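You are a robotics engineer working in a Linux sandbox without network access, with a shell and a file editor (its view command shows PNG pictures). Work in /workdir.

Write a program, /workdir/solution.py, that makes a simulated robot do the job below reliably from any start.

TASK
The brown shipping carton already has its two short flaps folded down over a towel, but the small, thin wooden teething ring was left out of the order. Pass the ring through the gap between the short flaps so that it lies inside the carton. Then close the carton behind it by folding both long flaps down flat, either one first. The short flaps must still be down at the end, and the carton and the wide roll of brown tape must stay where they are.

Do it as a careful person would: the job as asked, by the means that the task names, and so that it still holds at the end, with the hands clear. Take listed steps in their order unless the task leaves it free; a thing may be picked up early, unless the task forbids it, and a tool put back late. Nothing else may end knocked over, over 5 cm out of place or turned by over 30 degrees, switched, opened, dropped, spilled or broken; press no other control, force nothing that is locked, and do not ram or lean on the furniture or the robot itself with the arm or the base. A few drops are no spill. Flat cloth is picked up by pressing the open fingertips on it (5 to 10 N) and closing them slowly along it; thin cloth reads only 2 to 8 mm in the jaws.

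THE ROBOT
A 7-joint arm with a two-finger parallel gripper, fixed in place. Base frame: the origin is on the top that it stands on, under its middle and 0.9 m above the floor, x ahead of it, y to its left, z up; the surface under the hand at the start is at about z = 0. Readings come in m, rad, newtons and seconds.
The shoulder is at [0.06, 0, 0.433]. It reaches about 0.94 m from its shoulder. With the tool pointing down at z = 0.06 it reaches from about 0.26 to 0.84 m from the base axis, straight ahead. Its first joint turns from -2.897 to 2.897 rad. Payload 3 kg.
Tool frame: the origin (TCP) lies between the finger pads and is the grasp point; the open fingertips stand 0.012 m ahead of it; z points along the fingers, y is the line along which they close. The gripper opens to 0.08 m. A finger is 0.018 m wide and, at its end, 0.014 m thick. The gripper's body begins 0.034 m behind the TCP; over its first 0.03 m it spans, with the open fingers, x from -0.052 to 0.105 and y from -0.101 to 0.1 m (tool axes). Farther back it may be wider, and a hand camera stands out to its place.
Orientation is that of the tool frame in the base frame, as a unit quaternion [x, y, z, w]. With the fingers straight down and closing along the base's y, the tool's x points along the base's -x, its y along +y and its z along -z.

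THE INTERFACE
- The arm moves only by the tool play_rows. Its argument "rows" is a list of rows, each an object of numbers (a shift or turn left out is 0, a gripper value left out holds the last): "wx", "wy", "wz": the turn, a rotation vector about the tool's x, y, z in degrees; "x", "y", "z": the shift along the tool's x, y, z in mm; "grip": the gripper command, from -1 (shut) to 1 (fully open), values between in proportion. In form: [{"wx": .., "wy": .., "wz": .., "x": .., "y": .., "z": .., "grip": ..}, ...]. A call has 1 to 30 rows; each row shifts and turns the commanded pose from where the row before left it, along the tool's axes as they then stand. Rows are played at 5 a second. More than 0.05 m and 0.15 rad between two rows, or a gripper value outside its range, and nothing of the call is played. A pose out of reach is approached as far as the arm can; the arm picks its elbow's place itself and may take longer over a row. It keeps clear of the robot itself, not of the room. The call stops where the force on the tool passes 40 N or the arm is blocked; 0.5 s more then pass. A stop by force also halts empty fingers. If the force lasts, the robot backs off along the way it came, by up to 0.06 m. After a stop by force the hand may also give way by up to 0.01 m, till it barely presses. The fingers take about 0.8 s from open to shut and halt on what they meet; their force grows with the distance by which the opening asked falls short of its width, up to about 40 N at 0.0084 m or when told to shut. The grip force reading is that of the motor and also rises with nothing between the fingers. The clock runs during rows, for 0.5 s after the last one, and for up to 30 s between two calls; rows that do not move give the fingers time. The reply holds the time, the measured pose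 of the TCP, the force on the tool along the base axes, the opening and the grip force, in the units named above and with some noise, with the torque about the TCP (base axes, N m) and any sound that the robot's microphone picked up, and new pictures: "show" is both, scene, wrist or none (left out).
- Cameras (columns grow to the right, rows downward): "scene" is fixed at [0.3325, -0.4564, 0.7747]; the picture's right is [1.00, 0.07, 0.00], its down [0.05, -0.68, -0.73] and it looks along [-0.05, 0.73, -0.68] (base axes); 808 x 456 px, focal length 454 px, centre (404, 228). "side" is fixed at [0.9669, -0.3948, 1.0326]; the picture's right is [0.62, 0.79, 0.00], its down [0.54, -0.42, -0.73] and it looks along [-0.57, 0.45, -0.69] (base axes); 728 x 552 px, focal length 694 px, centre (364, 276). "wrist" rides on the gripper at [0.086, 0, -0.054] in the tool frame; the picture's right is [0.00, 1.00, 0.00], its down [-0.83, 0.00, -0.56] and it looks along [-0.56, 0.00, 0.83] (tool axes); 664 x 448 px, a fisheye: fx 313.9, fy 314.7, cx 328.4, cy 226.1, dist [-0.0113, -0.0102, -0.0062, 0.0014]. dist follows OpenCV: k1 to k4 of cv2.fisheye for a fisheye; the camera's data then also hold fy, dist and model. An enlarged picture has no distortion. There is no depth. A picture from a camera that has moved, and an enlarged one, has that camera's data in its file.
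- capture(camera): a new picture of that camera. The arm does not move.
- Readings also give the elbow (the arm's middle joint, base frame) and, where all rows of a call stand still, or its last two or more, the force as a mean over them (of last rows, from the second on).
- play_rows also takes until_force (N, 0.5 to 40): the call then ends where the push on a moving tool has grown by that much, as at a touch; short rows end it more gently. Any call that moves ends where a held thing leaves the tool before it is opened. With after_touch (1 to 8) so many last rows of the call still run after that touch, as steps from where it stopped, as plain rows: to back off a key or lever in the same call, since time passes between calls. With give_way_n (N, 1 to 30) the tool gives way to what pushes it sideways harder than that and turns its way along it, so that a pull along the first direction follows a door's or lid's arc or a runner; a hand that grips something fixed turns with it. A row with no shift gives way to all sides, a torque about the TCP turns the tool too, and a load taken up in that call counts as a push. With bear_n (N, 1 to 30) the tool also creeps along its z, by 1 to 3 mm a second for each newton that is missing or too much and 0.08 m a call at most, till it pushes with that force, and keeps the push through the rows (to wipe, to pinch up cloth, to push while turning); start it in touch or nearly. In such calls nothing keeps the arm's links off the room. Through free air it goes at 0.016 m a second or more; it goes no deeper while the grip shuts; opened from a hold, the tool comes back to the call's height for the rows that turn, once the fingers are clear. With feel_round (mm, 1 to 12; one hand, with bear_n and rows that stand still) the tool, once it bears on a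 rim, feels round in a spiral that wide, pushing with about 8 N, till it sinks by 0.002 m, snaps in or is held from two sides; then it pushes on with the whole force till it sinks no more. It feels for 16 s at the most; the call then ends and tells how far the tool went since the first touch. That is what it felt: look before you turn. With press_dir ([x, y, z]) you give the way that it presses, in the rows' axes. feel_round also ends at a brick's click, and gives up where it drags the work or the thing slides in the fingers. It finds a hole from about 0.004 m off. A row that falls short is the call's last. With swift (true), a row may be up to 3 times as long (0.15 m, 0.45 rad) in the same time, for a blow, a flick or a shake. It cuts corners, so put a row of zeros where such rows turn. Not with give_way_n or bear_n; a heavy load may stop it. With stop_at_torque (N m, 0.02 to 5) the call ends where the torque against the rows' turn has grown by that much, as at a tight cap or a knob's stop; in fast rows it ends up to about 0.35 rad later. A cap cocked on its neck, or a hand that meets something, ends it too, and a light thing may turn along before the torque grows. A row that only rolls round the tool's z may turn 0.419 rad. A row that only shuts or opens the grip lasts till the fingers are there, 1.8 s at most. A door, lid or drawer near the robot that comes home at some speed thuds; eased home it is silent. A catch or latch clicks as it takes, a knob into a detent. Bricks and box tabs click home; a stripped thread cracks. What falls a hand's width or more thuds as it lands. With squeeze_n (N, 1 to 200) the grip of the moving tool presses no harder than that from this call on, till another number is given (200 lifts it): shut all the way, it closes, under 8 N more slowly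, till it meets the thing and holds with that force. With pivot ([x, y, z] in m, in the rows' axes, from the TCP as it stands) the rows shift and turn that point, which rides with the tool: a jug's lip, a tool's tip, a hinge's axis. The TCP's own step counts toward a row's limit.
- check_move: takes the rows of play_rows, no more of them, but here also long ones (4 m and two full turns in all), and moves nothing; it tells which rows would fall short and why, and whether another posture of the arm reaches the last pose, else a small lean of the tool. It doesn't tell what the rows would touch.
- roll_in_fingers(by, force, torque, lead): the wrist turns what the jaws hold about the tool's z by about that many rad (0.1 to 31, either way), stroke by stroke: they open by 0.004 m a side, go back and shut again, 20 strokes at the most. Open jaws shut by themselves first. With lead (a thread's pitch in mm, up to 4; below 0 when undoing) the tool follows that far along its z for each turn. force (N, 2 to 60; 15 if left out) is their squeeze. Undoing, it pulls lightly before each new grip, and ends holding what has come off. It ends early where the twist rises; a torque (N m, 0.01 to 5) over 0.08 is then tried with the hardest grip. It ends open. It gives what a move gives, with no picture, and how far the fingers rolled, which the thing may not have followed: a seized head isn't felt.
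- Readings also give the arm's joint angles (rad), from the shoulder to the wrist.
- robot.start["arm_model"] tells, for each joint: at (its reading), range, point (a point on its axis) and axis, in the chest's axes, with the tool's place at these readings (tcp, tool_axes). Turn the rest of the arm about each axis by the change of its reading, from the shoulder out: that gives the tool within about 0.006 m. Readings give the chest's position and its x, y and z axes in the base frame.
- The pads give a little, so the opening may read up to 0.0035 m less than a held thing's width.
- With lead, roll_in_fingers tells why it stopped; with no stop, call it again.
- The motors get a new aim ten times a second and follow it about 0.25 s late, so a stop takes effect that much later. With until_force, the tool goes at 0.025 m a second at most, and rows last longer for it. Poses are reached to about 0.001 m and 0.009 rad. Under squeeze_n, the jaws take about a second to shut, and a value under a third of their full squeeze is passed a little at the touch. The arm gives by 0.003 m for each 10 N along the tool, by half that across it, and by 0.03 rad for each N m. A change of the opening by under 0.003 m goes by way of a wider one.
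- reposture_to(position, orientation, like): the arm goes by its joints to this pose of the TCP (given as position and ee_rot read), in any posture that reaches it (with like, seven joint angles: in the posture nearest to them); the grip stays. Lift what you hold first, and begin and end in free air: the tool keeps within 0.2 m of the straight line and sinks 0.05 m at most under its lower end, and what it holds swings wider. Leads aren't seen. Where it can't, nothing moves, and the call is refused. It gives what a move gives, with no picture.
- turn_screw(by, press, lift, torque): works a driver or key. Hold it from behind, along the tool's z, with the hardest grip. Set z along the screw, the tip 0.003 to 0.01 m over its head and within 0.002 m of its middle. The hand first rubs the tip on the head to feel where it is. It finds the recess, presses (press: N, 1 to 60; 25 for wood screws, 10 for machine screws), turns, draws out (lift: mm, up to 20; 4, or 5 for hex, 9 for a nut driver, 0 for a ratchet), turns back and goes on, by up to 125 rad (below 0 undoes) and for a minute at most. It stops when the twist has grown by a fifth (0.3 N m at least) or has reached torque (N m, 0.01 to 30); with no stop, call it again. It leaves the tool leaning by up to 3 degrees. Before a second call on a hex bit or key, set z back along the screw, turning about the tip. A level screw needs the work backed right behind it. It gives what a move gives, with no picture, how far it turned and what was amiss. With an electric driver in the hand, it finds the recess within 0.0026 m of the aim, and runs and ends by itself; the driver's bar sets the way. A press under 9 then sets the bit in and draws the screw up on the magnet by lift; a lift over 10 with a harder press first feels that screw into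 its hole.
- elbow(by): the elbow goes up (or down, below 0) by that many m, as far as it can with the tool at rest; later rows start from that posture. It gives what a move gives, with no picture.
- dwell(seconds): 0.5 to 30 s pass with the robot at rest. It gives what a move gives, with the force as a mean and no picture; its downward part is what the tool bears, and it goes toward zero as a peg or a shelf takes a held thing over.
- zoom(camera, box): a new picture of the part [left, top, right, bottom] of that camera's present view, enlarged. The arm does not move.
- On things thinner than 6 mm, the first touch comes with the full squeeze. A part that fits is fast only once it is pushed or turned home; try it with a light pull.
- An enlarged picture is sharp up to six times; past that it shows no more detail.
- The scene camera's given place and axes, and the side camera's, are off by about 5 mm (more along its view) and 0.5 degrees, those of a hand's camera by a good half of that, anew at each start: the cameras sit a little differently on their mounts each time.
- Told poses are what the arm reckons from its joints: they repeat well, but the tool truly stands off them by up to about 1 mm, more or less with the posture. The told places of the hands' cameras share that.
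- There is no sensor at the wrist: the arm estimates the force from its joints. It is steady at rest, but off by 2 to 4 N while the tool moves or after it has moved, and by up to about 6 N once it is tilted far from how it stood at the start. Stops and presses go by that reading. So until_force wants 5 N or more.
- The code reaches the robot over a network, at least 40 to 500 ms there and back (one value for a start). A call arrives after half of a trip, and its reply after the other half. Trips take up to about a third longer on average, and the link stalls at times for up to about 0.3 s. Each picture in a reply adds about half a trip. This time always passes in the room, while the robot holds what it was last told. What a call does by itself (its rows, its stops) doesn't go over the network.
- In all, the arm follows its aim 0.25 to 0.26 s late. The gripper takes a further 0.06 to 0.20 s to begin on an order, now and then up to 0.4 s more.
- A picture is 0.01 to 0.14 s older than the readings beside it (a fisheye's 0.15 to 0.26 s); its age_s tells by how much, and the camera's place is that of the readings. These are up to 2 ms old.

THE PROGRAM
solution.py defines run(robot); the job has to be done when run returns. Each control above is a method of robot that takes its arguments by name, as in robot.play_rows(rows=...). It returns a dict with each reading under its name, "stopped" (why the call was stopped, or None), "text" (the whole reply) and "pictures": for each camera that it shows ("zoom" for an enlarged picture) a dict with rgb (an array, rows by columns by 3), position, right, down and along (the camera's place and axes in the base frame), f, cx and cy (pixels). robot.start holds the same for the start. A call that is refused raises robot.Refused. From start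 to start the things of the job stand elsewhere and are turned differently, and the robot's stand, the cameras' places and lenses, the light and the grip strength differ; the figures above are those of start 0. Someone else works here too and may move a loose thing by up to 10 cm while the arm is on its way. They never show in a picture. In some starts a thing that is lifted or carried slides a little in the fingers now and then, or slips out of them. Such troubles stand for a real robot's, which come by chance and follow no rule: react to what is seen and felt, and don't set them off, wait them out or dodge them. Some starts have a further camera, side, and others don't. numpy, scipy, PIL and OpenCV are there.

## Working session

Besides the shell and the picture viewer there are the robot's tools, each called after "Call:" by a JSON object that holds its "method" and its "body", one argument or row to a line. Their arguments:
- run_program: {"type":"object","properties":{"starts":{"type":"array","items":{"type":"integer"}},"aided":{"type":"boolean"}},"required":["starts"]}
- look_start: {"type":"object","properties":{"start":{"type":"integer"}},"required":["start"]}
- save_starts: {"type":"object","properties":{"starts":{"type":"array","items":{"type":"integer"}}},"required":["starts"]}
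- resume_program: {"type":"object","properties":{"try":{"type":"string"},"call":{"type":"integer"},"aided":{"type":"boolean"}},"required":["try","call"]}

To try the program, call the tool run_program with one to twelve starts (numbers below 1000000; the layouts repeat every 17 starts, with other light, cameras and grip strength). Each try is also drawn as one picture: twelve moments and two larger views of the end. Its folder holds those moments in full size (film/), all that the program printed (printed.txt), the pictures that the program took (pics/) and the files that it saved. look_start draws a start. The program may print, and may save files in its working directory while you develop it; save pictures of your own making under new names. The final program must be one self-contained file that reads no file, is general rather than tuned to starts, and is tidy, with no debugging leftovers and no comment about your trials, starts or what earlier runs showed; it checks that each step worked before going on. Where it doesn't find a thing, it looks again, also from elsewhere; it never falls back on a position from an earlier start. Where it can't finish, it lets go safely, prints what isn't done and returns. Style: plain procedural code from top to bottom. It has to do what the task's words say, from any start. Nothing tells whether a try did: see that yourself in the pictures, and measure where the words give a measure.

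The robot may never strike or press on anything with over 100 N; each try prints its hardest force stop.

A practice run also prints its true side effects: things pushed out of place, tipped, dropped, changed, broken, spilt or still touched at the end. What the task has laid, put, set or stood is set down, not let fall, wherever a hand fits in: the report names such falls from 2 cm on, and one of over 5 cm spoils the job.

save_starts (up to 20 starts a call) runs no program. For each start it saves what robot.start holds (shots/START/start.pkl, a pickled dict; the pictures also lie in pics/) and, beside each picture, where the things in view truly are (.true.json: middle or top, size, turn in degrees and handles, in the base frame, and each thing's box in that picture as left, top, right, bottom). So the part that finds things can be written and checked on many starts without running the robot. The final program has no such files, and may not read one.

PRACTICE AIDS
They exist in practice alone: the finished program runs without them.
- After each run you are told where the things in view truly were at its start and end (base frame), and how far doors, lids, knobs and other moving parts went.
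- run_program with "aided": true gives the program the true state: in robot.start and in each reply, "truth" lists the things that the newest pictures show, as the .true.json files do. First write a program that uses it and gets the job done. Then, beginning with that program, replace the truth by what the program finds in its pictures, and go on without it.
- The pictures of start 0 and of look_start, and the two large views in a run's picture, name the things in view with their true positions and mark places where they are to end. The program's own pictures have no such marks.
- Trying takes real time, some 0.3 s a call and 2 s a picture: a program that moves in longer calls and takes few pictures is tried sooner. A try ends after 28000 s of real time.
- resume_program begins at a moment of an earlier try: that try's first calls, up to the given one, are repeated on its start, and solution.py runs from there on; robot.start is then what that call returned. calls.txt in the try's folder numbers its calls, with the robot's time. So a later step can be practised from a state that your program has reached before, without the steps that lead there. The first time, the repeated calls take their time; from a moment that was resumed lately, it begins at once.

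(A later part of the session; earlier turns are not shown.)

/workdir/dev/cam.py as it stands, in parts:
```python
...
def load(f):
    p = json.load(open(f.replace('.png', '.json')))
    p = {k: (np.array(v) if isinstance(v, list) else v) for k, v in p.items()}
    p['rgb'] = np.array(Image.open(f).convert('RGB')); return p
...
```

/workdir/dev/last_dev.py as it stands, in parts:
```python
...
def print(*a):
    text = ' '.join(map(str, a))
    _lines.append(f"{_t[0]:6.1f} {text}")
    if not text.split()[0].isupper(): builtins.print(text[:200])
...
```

```bash
cd /workdir/runs; cat 013_start710974/pics/021_wrist.json; echo; python3 - <<'E'
import glob, json, numpy as np
ring={0:(.489,-.025),1:(.629,.291),2:(.257,.296),3:(.48,.258),4:(.45,.132),5:(.355,-.028),6:(.692,.038),7:(.549,.148),8:(.626,.168),9:(.479,.011),10:(.509,.311),11:(.38,.094),12:(.629,.181),13:(.573,.048),14:(.561,.254),15:(.566,.086),16:(.651,-.005)}
for d in sorted(glob.glob('01[23]_start*')):
    s=int(d.split('start')[1]); best=None
    for f in sorted(glob.glob(d+'/pics/*_wrist.json')):
        j=json.load(open(f))
        p=np.array(j['position']); r,dn,al=(np.array(j[k]) for k in ('right','down','along'))
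        z=-0.56*dn+0.83*al; x=-0.83*dn-0.56*al
        tcp=p-0.086*x+0.054*z
        if best is None or tcp[2]<best[0][2]: best=(tcp,z)
    t,z=best; g=t+z*(t[2]-0.013)/-z[2]
    print(d, s%17, 'grasp-to-start-ring mm', round(1000*np.linalg.norm(g[:2]-ring[s%17]),1))
E
```

```text
{"position": [0.511, -0.1089, 0.0978], "right": [-1.0, -0.0006, 0.0001], "down": [-0.0005, 0.8277, 0.5612], "along": [-0.0004, 0.5612, -0.8277], "f": 313.9, "cx": 328.4, "cy": 226.1, "fy": 314.7, "dist": [-0.0113, -0.0102, -0.0062, 0.0014], "model": "fisheye", "age_s": 0.169}
012_start104729 9 grasp-to-start-ring mm 23.8
012_start230011 1 grasp-to-start-ring mm 26.1
012_start345679 1 grasp-to-start-ring mm 27.9
012_start417203 6 grasp-to-start-ring mm 24.1
012_start502817 8 grasp-to-start-ring mm 26.6
012_start55501 13 grasp-to-start-ring mm 26.7
012_start611953 4 grasp-to-start-ring mm 27.2
012_start700321 6 grasp-to-start-ring mm 22.0
012_start77713 6 grasp-to-start-ring mm 23.9
012_start812347 2 grasp-to-start-ring mm 23.9
012_start903571 4 grasp-to-start-ring mm 24.4
012_start987653 4 grasp-to-start-ring mm 23.6
013_start294471 14 grasp-to-start-ring mm 25.8
013_start416435 3 grasp-to-start-ring mm 23.8
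013_start49310 10 grasp-to-start-ring mm 26.2
013_start535767 12 grasp-to-start-ring mm 24.4
013_start710974 0 grasp-to-start-ring mm 22.1
013_start740042 15 grasp-to-start-ring mm 22.3
013_start74782 16 grasp-to-start-ring mm 25.7
013_start786238 5 grasp-to-start-ring mm 25.0
013_start841320 7 grasp-to-start-ring mm 24.0
013_start953252 11 grasp-to-start-ring mm 23.7
```

Call:
{"method": "run_program", "body": {
  "starts": [301581,843423,902925,954539,743435,607521,881514,1234,5678,9012,131313,999001]
}}

```text
start 301581: the program ran to its end; ended at 112 s after 59 calls; force stops 0; side effects: none; picture: runs/014_start301581/film.png
truly, at the start (base frame, m): wooden teething ring middle [0.629, 0.291, 0.005], turned 132.0 degrees; shipping carton middle [0.579, 0.509, 0.057], turned -135.0 degrees; shipping carton front long flap middle [0.505, 0.582, 0.159], turned to 104.0 degrees (shut 0.0, open 165.0); shipping carton back long flap middle [0.651, 0.437, 0.16], turned to 100.0 degrees (shut 0.0, open 165.0); shipping carton second short flap middle [0.517, 0.446, 0.112], turned to -0.0 degrees (shut 0.0, open 165.0); paper stop middle [0.209, 0.541, -0.071], slid to 0.0 (shut -0.5, open 0.5)
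truly, at the end (base frame, m): wooden teething ring middle [0.577, 0.543, 0.065], turned 130.0 degrees; shipping carton middle [0.579, 0.509, 0.057], turned -135.0 degrees; shipping carton front long flap middle [0.545, 0.543, 0.115], turned to -0.0 degrees (shut 0.0, open 165.0); shipping carton back long flap middle [0.613, 0.475, 0.115], turned to -0.0 degrees (shut 0.0, open 165.0); shipping carton second short flap middle [0.517, 0.446, 0.112], turned to -0.0 degrees (shut 0.0, open 165.0); shipping carton first short flap middle [0.642, 0.571, 0.112], turned to -0.0 degrees (shut 0.0, open 165.0); folded hand towel middle [0.579, 0.509, 0.033], turned -135.0 degrees
truly, parts that move: shipping carton front long flap turns from 0 (shut) to 165 (open) degrees: 104 at the start, -0 to 104.1 on the way, -0 at the end; shipping carton back long flap turns from 0 (shut) to 165 (open) degrees: 100 at the start, -0 to 100 on the way, -0 at the end; shipping carton second short flap turns from 0 (shut) to 165 (open) degrees: -0 at the start, -0 to -0 on the way, -0 at the end; paper stop slides from -500 (shut) to 500 (open) mm: 0 at the start, 0 to 0 on the way, 0 at the end; shipping carton first short flap turns from 0 (shut) to 165 (open) degrees: -0 at the start, -0 to -0 on the way, -0 at the end
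Done: the ring is in the carton and both long flaps are down.

start 843423: the program ran to its end; ended at 104 s after 57 calls; force stops 0; side effects: none; picture: runs/014_start843423/film.png
truly, at the start (base frame, m): wooden teething ring middle [0.257, 0.296, 0.005], turned -110.0 degrees; shipping carton middle [0.239, 0.522, 0.057], turned -135.0 degrees; shipping carton front long flap middle [0.165, 0.596, 0.159], turned to 104.0 degrees (shut 0.0, open 165.0); shipping carton back long flap middle [0.311, 0.45, 0.16], turned to 100.0 degrees (shut 0.0, open 165.0); shipping carton second short flap middle [0.177, 0.459, 0.112], turned to -0.0 degrees (shut 0.0, open 165.0); shipping carton first short flap middle [0.301, 0.584, 0.112], turned to -0.0 degrees (shut 0.0, open 165.0); folded hand towel middle [0.239, 0.522, 0.033], turned -135.0 degrees
truly, at the end (base frame, m): wooden teething ring middle [0.204, 0.524, 0.065], turned -61.0 degrees; shipping carton middle [0.239, 0.522, 0.057], turned -135.0 degrees; shipping carton front long flap middle [0.205, 0.556, 0.115], turned to -0.0 degrees (shut 0.0, open 165.0); shipping carton back long flap middle [0.273, 0.488, 0.115], turned to -0.0 degrees (shut 0.0, open 165.0); shipping carton second short flap middle [0.177, 0.459, 0.112], turned to -0.0 degrees (shut 0.0, open 165.0); shipping carton first short flap middle [0.301, 0.584, 0.112], turned to -0.0 degrees (shut 0.0, open 165.0); folded hand towel middle [0.239, 0.522, 0.033], turned -135.0 degrees
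truly, parts that move: shipping carton front long flap turns from 0 (shut) to 165 (open) degrees: 104 at the start, -0 to 104 on the way, -0 at the end; shipping carton back long flap turns from 0 (shut) to 165 (open) degrees: 100 at the start, -0 to 100 on the way, -0 at the end; shipping carton second short flap turns from 0 (shut) to 165 (open) degrees: -0 at the start, -0 to -0 on the way, -0 at the end; shipping carton first short flap turns from 0 (shut) to 165 (open) degrees: -0 at the start, -0 to -0 on the way, -0 at the end
Done: the ring is in the carton and both long flaps are down.

start 902925: the program ran to its end; ended at 102 s after 57 calls; force stops 0; side effects: none; picture: runs/014_start902925/film.png
truly, at the start (base frame, m): wooden teething ring middle [0.45, 0.132, 0.005], turned 119.0 degrees; shipping carton middle [0.438, 0.34, 0.057], turned -135.0 degrees; shipping carton front long flap middle [0.364, 0.414, 0.159], turned to 104.0 degrees (shut 0.0, open 165.0); shipping carton back long flap middle [0.509, 0.269, 0.16], turned to 100.0 degrees (shut 0.0, open 165.0)
truly, at the end (base frame, m): wooden teething ring middle [0.434, 0.375, 0.065], turned 122.0 degrees; shipping carton middle [0.438, 0.34, 0.057], turned -135.0 degrees; shipping carton front long flap middle [0.403, 0.374, 0.115], turned to -0.0 degrees (shut 0.0, open 165.0); shipping carton back long flap middle [0.472, 0.306, 0.115], turned to -0.0 degrees (shut 0.0, open 165.0); shipping carton second short flap middle [0.375, 0.278, 0.112], turned to -0.0 degrees (shut 0.0, open 165.0); shipping carton first short flap middle [0.5, 0.403, 0.112], turned to -0.0 degrees (shut 0.0, open 165.0); folded hand towel middle [0.438, 0.34, 0.033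], turned -135.0 degrees
truly, parts that move: shipping carton front long flap turns from 0 (shut) to 165 (open) degrees: 104 at the start, -0 to 104 on the way, -0 at the end; shipping carton back long flap turns from 0 (shut) to 165 (open) degrees: 100 at the start, -0 to 100 on the way, -0 at the end; shipping carton second short flap turns from 0 (shut) to 165 (open) degrees: -0 at the start, -0 to -0 on the way, -0 at the end; shipping carton first short flap turns from 0 (shut) to 165 (open) degrees: -0 at the start, -0 to -0 on the way, -0 at the end
Done: the ring is in the carton and both long flaps are down.

start 954539: the program ran to its end; ended at 104 s after 57 calls; force stops 0; side effects: none; picture: runs/014_start954539/film.png
truly, at the start (base frame, m): wooden teething ring middle [0.692, 0.038, 0.005], turned 83.0 degrees; shipping carton middle [0.499, 0.429, 0.057], turned -135.0 degrees; shipping carton front long flap middle [0.425, 0.502, 0.159], turned to 104.0 degrees (shut 0.0, open 165.0); shipping carton back long flap middle [0.571, 0.357, 0.16], turned to 100.0 degrees (shut 0.0, open 165.0); shipping carton second short flap middle [0.437, 0.366, 0.112], turned to -0.0 degrees (shut 0.0, open 165.0); shipping carton first short flap middle [0.562, 0.491, 0.112], turned to -0.0 degrees (shut 0.0, open 165.0); folded hand towel middle [0.499, 0.429, 0.033], turned -135.0 degrees
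truly, at the end (base frame, m): wooden teething ring middle [0.463, 0.431, 0.065], turned 130.0 degrees; shipping carton middle [0.499, 0.429, 0.057], turned -135.0 degrees; shipping carton front long flap middle [0.465, 0.463, 0.115], turned to -0.0 degrees (shut 0.0, open 165.0); shipping carton back long flap middle [0.533, 0.394, 0.115], turned to -0.0 degrees (shut 0.0, open 165.0); shipping carton second short flap middle [0.437, 0.366, 0.112], turned to -0.0 degrees (shut 0.0, open 165.0); shipping carton first short flap middle [0.562, 0.491, 0.112], turned to -0.0 degrees (shut 0.0, open 165.0); folded hand towel middle [0.499, 0.429, 0.033], turned -135.0 degrees
truly, parts that move: shipping carton front long flap turns from 0 (shut) to 165 (open) degrees: 104 at the start, -0 to 104 on the way, -0 at the end; shipping carton back long flap turns from 0 (shut) to 165 (open) degrees: 100 at the start, -0 to 100 on the way, -0 at the end; shipping carton second short flap turns from 0 (shut) to 165 (open) degrees: -0 at the start, -0 to -0 on the way, -0 at the end; shipping carton first short flap turns from 0 (shut) to 165 (open) degrees: -0 at the start, -0 to -0 on the way, -0 at the end
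Done: the ring is in the carton and both long flaps are down.

start 743435: the program ran to its end; ended at 119 s after 57 calls; force stops 0; side effects: none; picture: runs/014_start743435/film.png
truly, at the start (base frame, m): wooden teething ring middle [0.626, 0.168, 0.005], turned -155.0 degrees; shipping carton middle [0.471, 0.542, 0.057], turned -135.0 degrees; shipping carton front long flap middle [0.397, 0.616, 0.159], turned to 104.0 degrees (shut 0.0, open 165.0); shipping carton back long flap middle [0.543, 0.47, 0.16], turned to 100.0 degrees (shut 0.0, open 165.0); shipping carton second short flap middle [0.408, 0.479, 0.112], turned to -0.0 degrees (shut 0.0, open 165.0)
truly, at the end (base frame, m): wooden teething ring middle [0.436, 0.544, 0.065], turned -129.0 degrees; shipping carton middle [0.471, 0.542, 0.057], turned -135.0 degrees; shipping carton front long flap middle [0.437, 0.576, 0.115], turned to -0.0 degrees (shut 0.0, open 165.0); shipping carton back long flap middle [0.505, 0.508, 0.115], turned to -0.0 degrees (shut 0.0, open 165.0); shipping carton second short flap middle [0.408, 0.479, 0.112], turned to -0.0 degrees (shut 0.0, open 165.0); shipping carton first short flap middle [0.533, 0.604, 0.112], turned to -0.0 degrees (shut 0.0, open 165.0); folded hand towel middle [0.471, 0.542, 0.033], turned -135.0 degrees
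truly, parts that move: shipping carton front long flap turns from 0 (shut) to 165 (open) degrees: 104 at the start, -0 to 104 on the way, -0 at the end; shipping carton back long flap turns from 0 (shut) to 165 (open) degrees: 100 at the start, -0 to 100 on the way, -0 at the end; shipping carton second short flap turns from 0 (shut) to 165 (open) degrees: -0 at the start, -0 to -0 on the way, -0 at the end; shipping carton first short flap turns from 0 (shut) to 165 (open) degrees: -0 at the start, -0 to -0 on the way, -0 at the end
Done: the ring is in the carton and both long flaps are down.

start 607521: the program ran to its end; ended at 104 s after 57 calls; force stops 0; side effects: none; picture: runs/014_start607521/film.png
truly, at the start (base frame, m): wooden teething ring middle [0.479, 0.011, 0.005], turned -31.0 degrees; shipping carton middle [0.352, 0.352, 0.057], turned -135.0 degrees; shipping carton front long flap middle [0.278, 0.426, 0.159], turned to 104.0 degrees (shut 0.0, open 165.0); shipping carton back long flap middle [0.424, 0.281, 0.16], turned to 100.0 degrees (shut 0.0, open 165.0); shipping carton second short flap middle [0.29, 0.29, 0.112], turned to -0.0 degrees (shut 0.0, open 165.0); shipping carton first short flap middle [0.415, 0.415, 0.112], turned to -0.0 degrees (shut 0.0, open 165.0); parcel tape roll middle [0.614, 0.161, 0.024], turned -135.0 degrees; folded hand towel middle [0.352, 0.352, 0.033], turned -135.0 degrees
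truly, at the end (base frame, m): wooden teething ring middle [0.316, 0.353, 0.065], turned 13.0 degrees; shipping carton middle [0.352, 0.352, 0.057], turned -135.0 degrees; shipping carton front long flap middle [0.318, 0.386, 0.115], turned to -0.0 degrees (shut 0.0, open 165.0); shipping carton back long flap middle [0.386, 0.318, 0.115], turned to -0.0 degrees (shut 0.0, open 165.0); shipping carton second short flap middle [0.29, 0.29, 0.112], turned to -0.0 degrees (shut 0.0, open 165.0); shipping carton first short flap middle [0.415, 0.415, 0.112], turned to -0.0 degrees (shut 0.0, open 165.0); folded hand towel middle [0.352, 0.352, 0.033], turned -135.0 degrees
truly, parts that move: shipping carton front long flap turns from 0 (shut) to 165 (open) degrees: 104 at the start, -0 to 104 on the way, -0 at the end; shipping carton back long flap turns from 0 (shut) to 165 (open) degrees: 100 at the start, -0 to 100 on the way, -0 at the end; shipping carton second short flap turns from 0 (shut) to 165 (open) degrees: -0 at the start, -0 to -0 on the way, -0 at the end; shipping carton first short flap turns from 0 (shut) to 165 (open) degrees: -0 at the start, -0 to -0 on the way, -0 at the end
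Done: the ring is in the carton and both long flaps are down.

start 881514: the program ran to its end; ended at 107 s after 57 calls; force stops 0; side effects: none; picture: runs/014_start881514/film.png
truly, at the start (base frame, m): wooden teething ring middle [0.573, 0.048, 0.005], turned -154.0 degrees; shipping carton middle [0.405, 0.373, 0.057], turned -135.0 degrees; shipping carton front long flap middle [0.331, 0.447, 0.159], turned to 104.0 degrees (shut 0.0, open 165.0); shipping carton back long flap middle [0.477, 0.301, 0.16], turned to 100.0 degrees (shut 0.0, open 165.0); shipping carton second short flap middle [0.343, 0.31, 0.112], turned to -0.0 degrees (shut 0.0, open 165.0); shipping carton first short flap middle [0.468, 0.435, 0.112], turned to -0.0 degrees (shut 0.0, open 165.0); folded hand towel middle [0.405, 0.373, 0.033], turned -135.0 degrees; paper stop middle [0.102, 0.576, -0.071], slid to 0.0 (shut -0.5, open 0.5)
truly, at the end (base frame, m): wooden teething ring middle [0.404, 0.407, 0.065], turned -116.0 degrees; shipping carton middle [0.405, 0.373, 0.057], turned -135.0 degrees; shipping carton front long flap middle [0.371, 0.407, 0.115], turned to -0.0 degrees (shut 0.0, open 165.0); shipping carton back long flap middle [0.439, 0.339, 0.115], turned to -0.0 degrees (shut 0.0, open 165.0); shipping carton second short flap middle [0.343, 0.31, 0.112], turned to -0.0 degrees (shut 0.0, open 165.0); shipping carton first short flap middle [0.468, 0.435, 0.112], turned to -0.0 degrees (shut 0.0, open 165.0); folded hand towel middle [0.405, 0.373, 0.033], turned -135.0 degrees
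truly, parts that move: shipping carton front long flap turns from 0 (shut) to 165 (open) degrees: 104 at the start, -0 to 104 on the way, -0 at the end; shipping carton back long flap turns from 0 (shut) to 165 (open) degrees: 100 at the start, -0 to 100 on the way, -0 at the end; shipping carton second short flap turns from 0 (shut) to 165 (open) degrees: -0 at the start, -0 to -0 on the way, -0 at the end; shipping carton first short flap turns from 0 (shut) to 165 (open) degrees: -0 at the start, -0 to -0 on the way, -0 at the end; paper stop slides from -500 (shut) to 500 (open) mm: 0 at the start, 0 to 0 on the way, 0 at the end
Done: the ring is in the carton and both long flaps are down.

start 1234: the program ran to its end; ended at 106 s after 59 calls; force stops 0; side effects: none; picture: runs/014_start1234/film.png
truly, at the start (base frame, m): wooden teething ring middle [0.509, 0.311, 0.005], turned 145.0 degrees; shipping carton middle [0.47, 0.541, 0.057], turned -135.0 degrees; shipping carton front long flap middle [0.396, 0.615, 0.159], turned to 104.0 degrees (shut 0.0, open 165.0); shipping carton back long flap middle [0.542, 0.469, 0.16], turned to 100.0 degrees (shut 0.0, open 165.0); shipping carton second short flap middle [0.408, 0.479, 0.112], turned to -0.0 degrees (shut 0.0, open 165.0); parcel tape roll middle [0.732, 0.35, 0.024], turned -135.0 degrees
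truly, at the end (base frame, m): wooden teething ring middle [0.467, 0.577, 0.065], turned 146.0 degrees; shipping carton middle [0.47, 0.541, 0.057], turned -135.0 degrees; shipping carton front long flap middle [0.436, 0.575, 0.115], turned to -0.0 degrees (shut 0.0, open 165.0); shipping carton back long flap middle [0.504, 0.507, 0.115], turned to -0.0 degrees (shut 0.0, open 165.0); shipping carton second short flap middle [0.408, 0.479, 0.112], turned to -0.0 degrees (shut 0.0, open 165.0); shipping carton first short flap middle [0.533, 0.604, 0.112], turned to -0.0 degrees (shut 0.0, open 165.0); folded hand towel middle [0.47, 0.541, 0.033], turned -135.0 degrees
truly, parts that move: shipping carton front long flap turns from 0 (shut) to 165 (open) degrees: 104 at the start, -0 to 104.1 on the way, -0 at the end; shipping carton back long flap turns from 0 (shut) to 165 (open) degrees: 100 at the start, -0 to 100 on the way, -0 at the end; shipping carton second short flap turns from 0 (shut) to 165 (open) degrees: -0 at the start, -0 to -0 on the way, -0 at the end; shipping carton first short flap turns from 0 (shut) to 165 (open) degrees: -0 at the start, -0 to -0 on the way, -0 at the end
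Done: the ring is in the carton and both long flaps are down.

start 5678: the program ran to its end; ended at 108 s after 59 calls; force stops 0; side effects: none; picture: runs/014_start5678/film.png
truly, at the start (base frame, m): wooden teething ring middle [0.489, -0.025, 0.005], turned 3.0 degrees; shipping carton middle [0.311, 0.382, 0.057], turned -135.0 degrees; shipping carton front long flap middle [0.237, 0.456, 0.159], turned to 104.0 degrees (shut 0.0, open 165.0); shipping carton back long flap middle [0.383, 0.31, 0.16], turned to 100.0 degrees (shut 0.0, open 165.0); shipping carton second short flap middle [0.249, 0.319, 0.112], turned to -0.0 degrees (shut 0.0, open 165.0); shipping carton first short flap middle [0.374, 0.444, 0.112], turned to -0.0 degrees (shut 0.0, open 165.0); folded hand towel middle [0.311, 0.382, 0.033], turned -135.0 degrees
truly, at the end (base frame, m): wooden teething ring middle [0.278, 0.385, 0.065], turned 53.0 degrees; shipping carton middle [0.311, 0.382, 0.057], turned -135.0 degrees; shipping carton front long flap middle [0.277, 0.416, 0.115], turned to -0.0 degrees (shut 0.0, open 165.0); shipping carton back long flap middle [0.345, 0.348, 0.115], turned to -0.0 degrees (shut 0.0, open 165.0); shipping carton second short flap middle [0.249, 0.319, 0.112], turned to -0.0 degrees (shut 0.0, open 165.0); shipping carton first short flap middle [0.374, 0.444, 0.112], turned to -0.0 degrees (shut 0.0, open 165.0); folded hand towel middle [0.311, 0.382, 0.033], turned -135.0 degrees
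truly, parts that move: shipping carton front long flap turns from 0 (shut) to 165 (open) degrees: 104 at the start, -0 to 104 on the way, -0 at the end; shipping carton back long flap turns from 0 (shut) to 165 (open) degrees: 100 at the start, -0 to 100 on the way, -0 at the end; shipping carton second short flap turns from 0 (shut) to 165 (open) degrees: -0 at the start, -0 to -0 on the way, -0 at the end; shipping carton first short flap turns from 0 (shut) to 165 (open) degrees: -0 at the start, -0 to -0 on the way, -0 at the end; paper stop slides from -500 (shut) to 500 (open) mm: 0 at the start, 0 to 0 on the way, 0 at the end
Done: the ring is in the carton and both long flaps are down.

start 9012: the program ran to its end; ended at 116 s after 57 calls; force stops 0; side effects: none; picture: runs/014_start9012/film.png
truly, at the start (base frame, m): wooden teething ring middle [0.257, 0.296, 0.005], turned -110.0 degrees; shipping carton middle [0.239, 0.522, 0.057], turned -135.0 degrees; shipping carton front long flap middle [0.165, 0.596, 0.159], turned to 104.0 degrees (shut 0.0, open 165.0); shipping carton back long flap middle [0.311, 0.45, 0.16], turned to 100.0 degrees (shut 0.0, open 165.0); parcel tape roll middle [0.501, 0.331, 0.024], turned -135.0 degrees; shipping carton second short flap middle [0.176, 0.459, 0.112], turned to -0.0 degrees (shut 0.0, open 165.0); shipping carton first short flap middle [0.301, 0.584, 0.112], turned to -0.0 degrees (shut 0.0, open 165.0)
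truly, at the end (base frame, m): wooden teething ring middle [0.204, 0.525, 0.065], turned -63.0 degrees; shipping carton middle [0.239, 0.522, 0.057], turned -135.0 degrees; shipping carton front long flap middle [0.205, 0.556, 0.115], turned to -0.0 degrees (shut 0.0, open 165.0); shipping carton back long flap middle [0.273, 0.488, 0.115], turned to -0.0 degrees (shut 0.0, open 165.0); shipping carton second short flap middle [0.176, 0.459, 0.112], turned to -0.0 degrees (shut 0.0, open 165.0); shipping carton first short flap middle [0.301, 0.584, 0.112], turned to -0.0 degrees (shut 0.0, open 165.0); folded hand towel middle [0.239, 0.522, 0.033], turned -135.0 degrees
truly, parts that move: shipping carton front long flap turns from 0 (shut) to 165 (open) degrees: 104 at the start, -0 to 104 on the way, -0 at the end; shipping carton back long flap turns from 0 (shut) to 165 (open) degrees: 100 at the start, -0 to 100 on the way, -0 at the end; shipping carton second short flap turns from 0 (shut) to 165 (open) degrees: -0 at the start, -0 to -0 on the way, -0 at the end; shipping carton first short flap turns from 0 (shut) to 165 (open) degrees: -0 at the start, -0 to -0 on the way, -0 at the end; paper stop slides from -500 (shut) to 500 (open) mm: 0 at the start, 0 to 0 on the way, 0 at the end
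Done: the ring is in the carton and both long flaps are down.

start 131313: the program ran to its end; ended at 108 s after 57 calls; force stops 0; side effects: none; picture: runs/014_start131313/film.png
truly, at the start (base frame, m): wooden teething ring middle [0.355, -0.028, 0.005], turned 150.0 degrees; shipping carton middle [0.317, 0.247, 0.057], turned -135.0 degrees; shipping carton front long flap middle [0.244, 0.321, 0.159], turned to 104.0 degrees (shut 0.0, open 165.0); shipping carton back long flap middle [0.389, 0.175, 0.16], turned to 100.0 degrees (shut 0.0, open 165.0); shipping carton first short flap middle [0.38, 0.309, 0.112], turned to -0.0 degrees (shut 0.0, open 165.0); shipping carton second short flap middle [0.255, 0.184, 0.112], turned to -0.0 degrees (shut 0.0, open 165.0); folded hand towel middle [0.317, 0.247, 0.033], turned -135.0 degrees
truly, at the end (base frame, m): wooden teething ring middle [0.314, 0.282, 0.065], turned -15.0 degrees; shipping carton middle [0.317, 0.247, 0.057], turned -135.0 degrees; shipping carton front long flap middle [0.283, 0.281, 0.115], turned to -0.0 degrees (shut 0.0, open 165.0); shipping carton back long flap middle [0.352, 0.213, 0.115], turned to -0.0 degrees (shut 0.0, open 165.0); shipping carton second short flap middle [0.255, 0.184, 0.112], turned to -0.0 degrees (shut 0.0, open 165.0); shipping carton first short flap middle [0.38, 0.309, 0.112], turned to -0.0 degrees (shut 0.0, open 165.0); folded hand towel middle [0.318, 0.247, 0.033], turned -135.0 degrees
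truly, parts that move: shipping carton front long flap turns from 0 (shut) to 165 (open) degrees: 104 at the start, -0 to 104 on the way, -0 at the end; shipping carton back long flap turns from 0 (shut) to 165 (open) degrees: 100 at the start, -0 to 100 on the way, -0 at the end; shipping carton first short flap turns from 0 (shut) to 165 (open) degrees: -0 at the start, -0 to -0 on the way, -0 at the end; shipping carton second short flap turns from 0 (shut) to 165 (open) degrees: -0 at the start, -0 to -0 on the way, -0 at the end
Done: the ring is in the carton and both long flaps are down.

start 999001: the program ran to its end; ended at 116 s after 57 calls; force stops 0; side effects: none; picture: runs/014_start999001/film.png
truly, at the start (base frame, m): wooden teething ring middle [0.573, 0.048, 0.005], turned -154.0 degrees; shipping carton middle [0.405, 0.373, 0.057], turned -135.0 degrees; shipping carton front long flap middle [0.331, 0.447, 0.159], turned to 104.0 degrees (shut 0.0, open 165.0); shipping carton back long flap middle [0.477, 0.301, 0.16], turned to 100.0 degrees (shut 0.0, open 165.0); shipping carton second short flap middle [0.343, 0.31, 0.112], turned to -0.0 degrees (shut 0.0, open 165.0)
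truly, at the end (base frame, m): wooden teething ring middle [0.402, 0.409, 0.065], turned -107.0 degrees; shipping carton middle [0.405, 0.373, 0.057], turned -135.0 degrees; shipping carton front long flap middle [0.371, 0.407, 0.115], turned to -0.0 degrees (shut 0.0, open 165.0); shipping carton back long flap middle [0.439, 0.339, 0.115], turned to -0.0 degrees (shut 0.0, open 165.0); shipping carton second short flap middle [0.343, 0.31, 0.112], turned to -0.0 degrees (shut 0.0, open 165.0); shipping carton first short flap middle [0.468, 0.435, 0.112], turned to -0.0 degrees (shut 0.0, open 165.0); folded hand towel middle [0.405, 0.373, 0.033], turned -135.0 degrees
truly, parts that move: shipping carton front long flap turns from 0 (shut) to 165 (open) degrees: 104 at the start, -0 to 104 on the way, -0 at the end; shipping carton back long flap turns from 0 (shut) to 165 (open) degrees: 100 at the start, -0 to 100 on the way, -0 at the end; shipping carton second short flap turns from 0 (shut) to 165 (open) degrees: -0 at the start, -0 to -0 on the way, -0 at the end; shipping carton first short flap turns from 0 (shut) to 165 (open) degrees: -0 at the start, -0 to -0 on the way, -0 at the end
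Done: the ring is in the carton and both long flaps are down.
```

```bash
cd /workdir; cmp solution.py runs/014_start999001/solution.py && echo "same as tested"; grep -nE 'DEBUG|open\(|truth|pickle|import ' solution.py; grep -n '#' solution.py; sed -n 293,304p solution.py
```

```text
same as tested
8:import cv2
9:import numpy as np
10:from scipy.ndimage import gaussian_filter1d, map_coordinates, minimum_filter1d
11:from scipy.spatial import cKDTree
12:from scipy.spatial.transform import Rotation
16:# Sizes of the carton, the towel and the ring.
22:# The robot's mounting plate and its post, each as (middle, axes as rows, half sizes).
26:# Balls (x, y, z, radius) in the tool's axes that cover the hand, and the fingers set for the ring.
37:TRAVEL_HEIGHT = 0.30                    # clear of the standing flaps
38:LEAST_ROOM, AMPLE_ROOM = 0.004, 0.028   # between the arm and the things near the ring
39:RING_SEEN, RING_PARTLY_SEEN = 0.5, 0.4  # scores of search_ring
43:# ---------------------------------------------------------------- pictures
102:# -------------------------------------------------------------- the carton
269:        pull = damping @ np.concatenate([np.zeros(5), numbers[5:]])[:free]  # keeps the error small
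292:# ---------------------------------------------------------------- the ring
351:    for coloured, top in ((tint > 0.2, 0.05), (tint < -0.2, 0.2)):  # tape is low, a bin is tall
358:# ------------------------------------------------------ choosing the grasp
456:    # With the upper arm upright the shoulder is singular, so no swivel is asked of it.
463:# ------------------------------------------------------ moving and looking
464:# `arm` holds the robot, its latest readings ("now") and what is known of the hand.
558:# ----------------------------------------------------------------- the job
652:    move(arm, [grasp - 0.001 * axes[:, 2]], axes)  # lets the fingertips close without scraping
672:    # Along u, ring and outer finger share the gap; along v, the camera needs room.

def search_ring(view, centre, reach, height):
    """The most ring-like place on a level plane: its score (1 at best) and the point.

    A ring shows by its colour or, where it lies on card, by its two round edges.
    """
    step = min(0.002, reach / 30)
    grid = level_grid(centre, reach + 0.05, step, height)
    x, y, _ = np.moveaxis(level_grid((0, 0), 0.05, step, 0), -1, 0)
    radius, angle = np.hypot(x, y), np.arctan2(y, x)

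    def mean(image, zone, weight=1.0):
```

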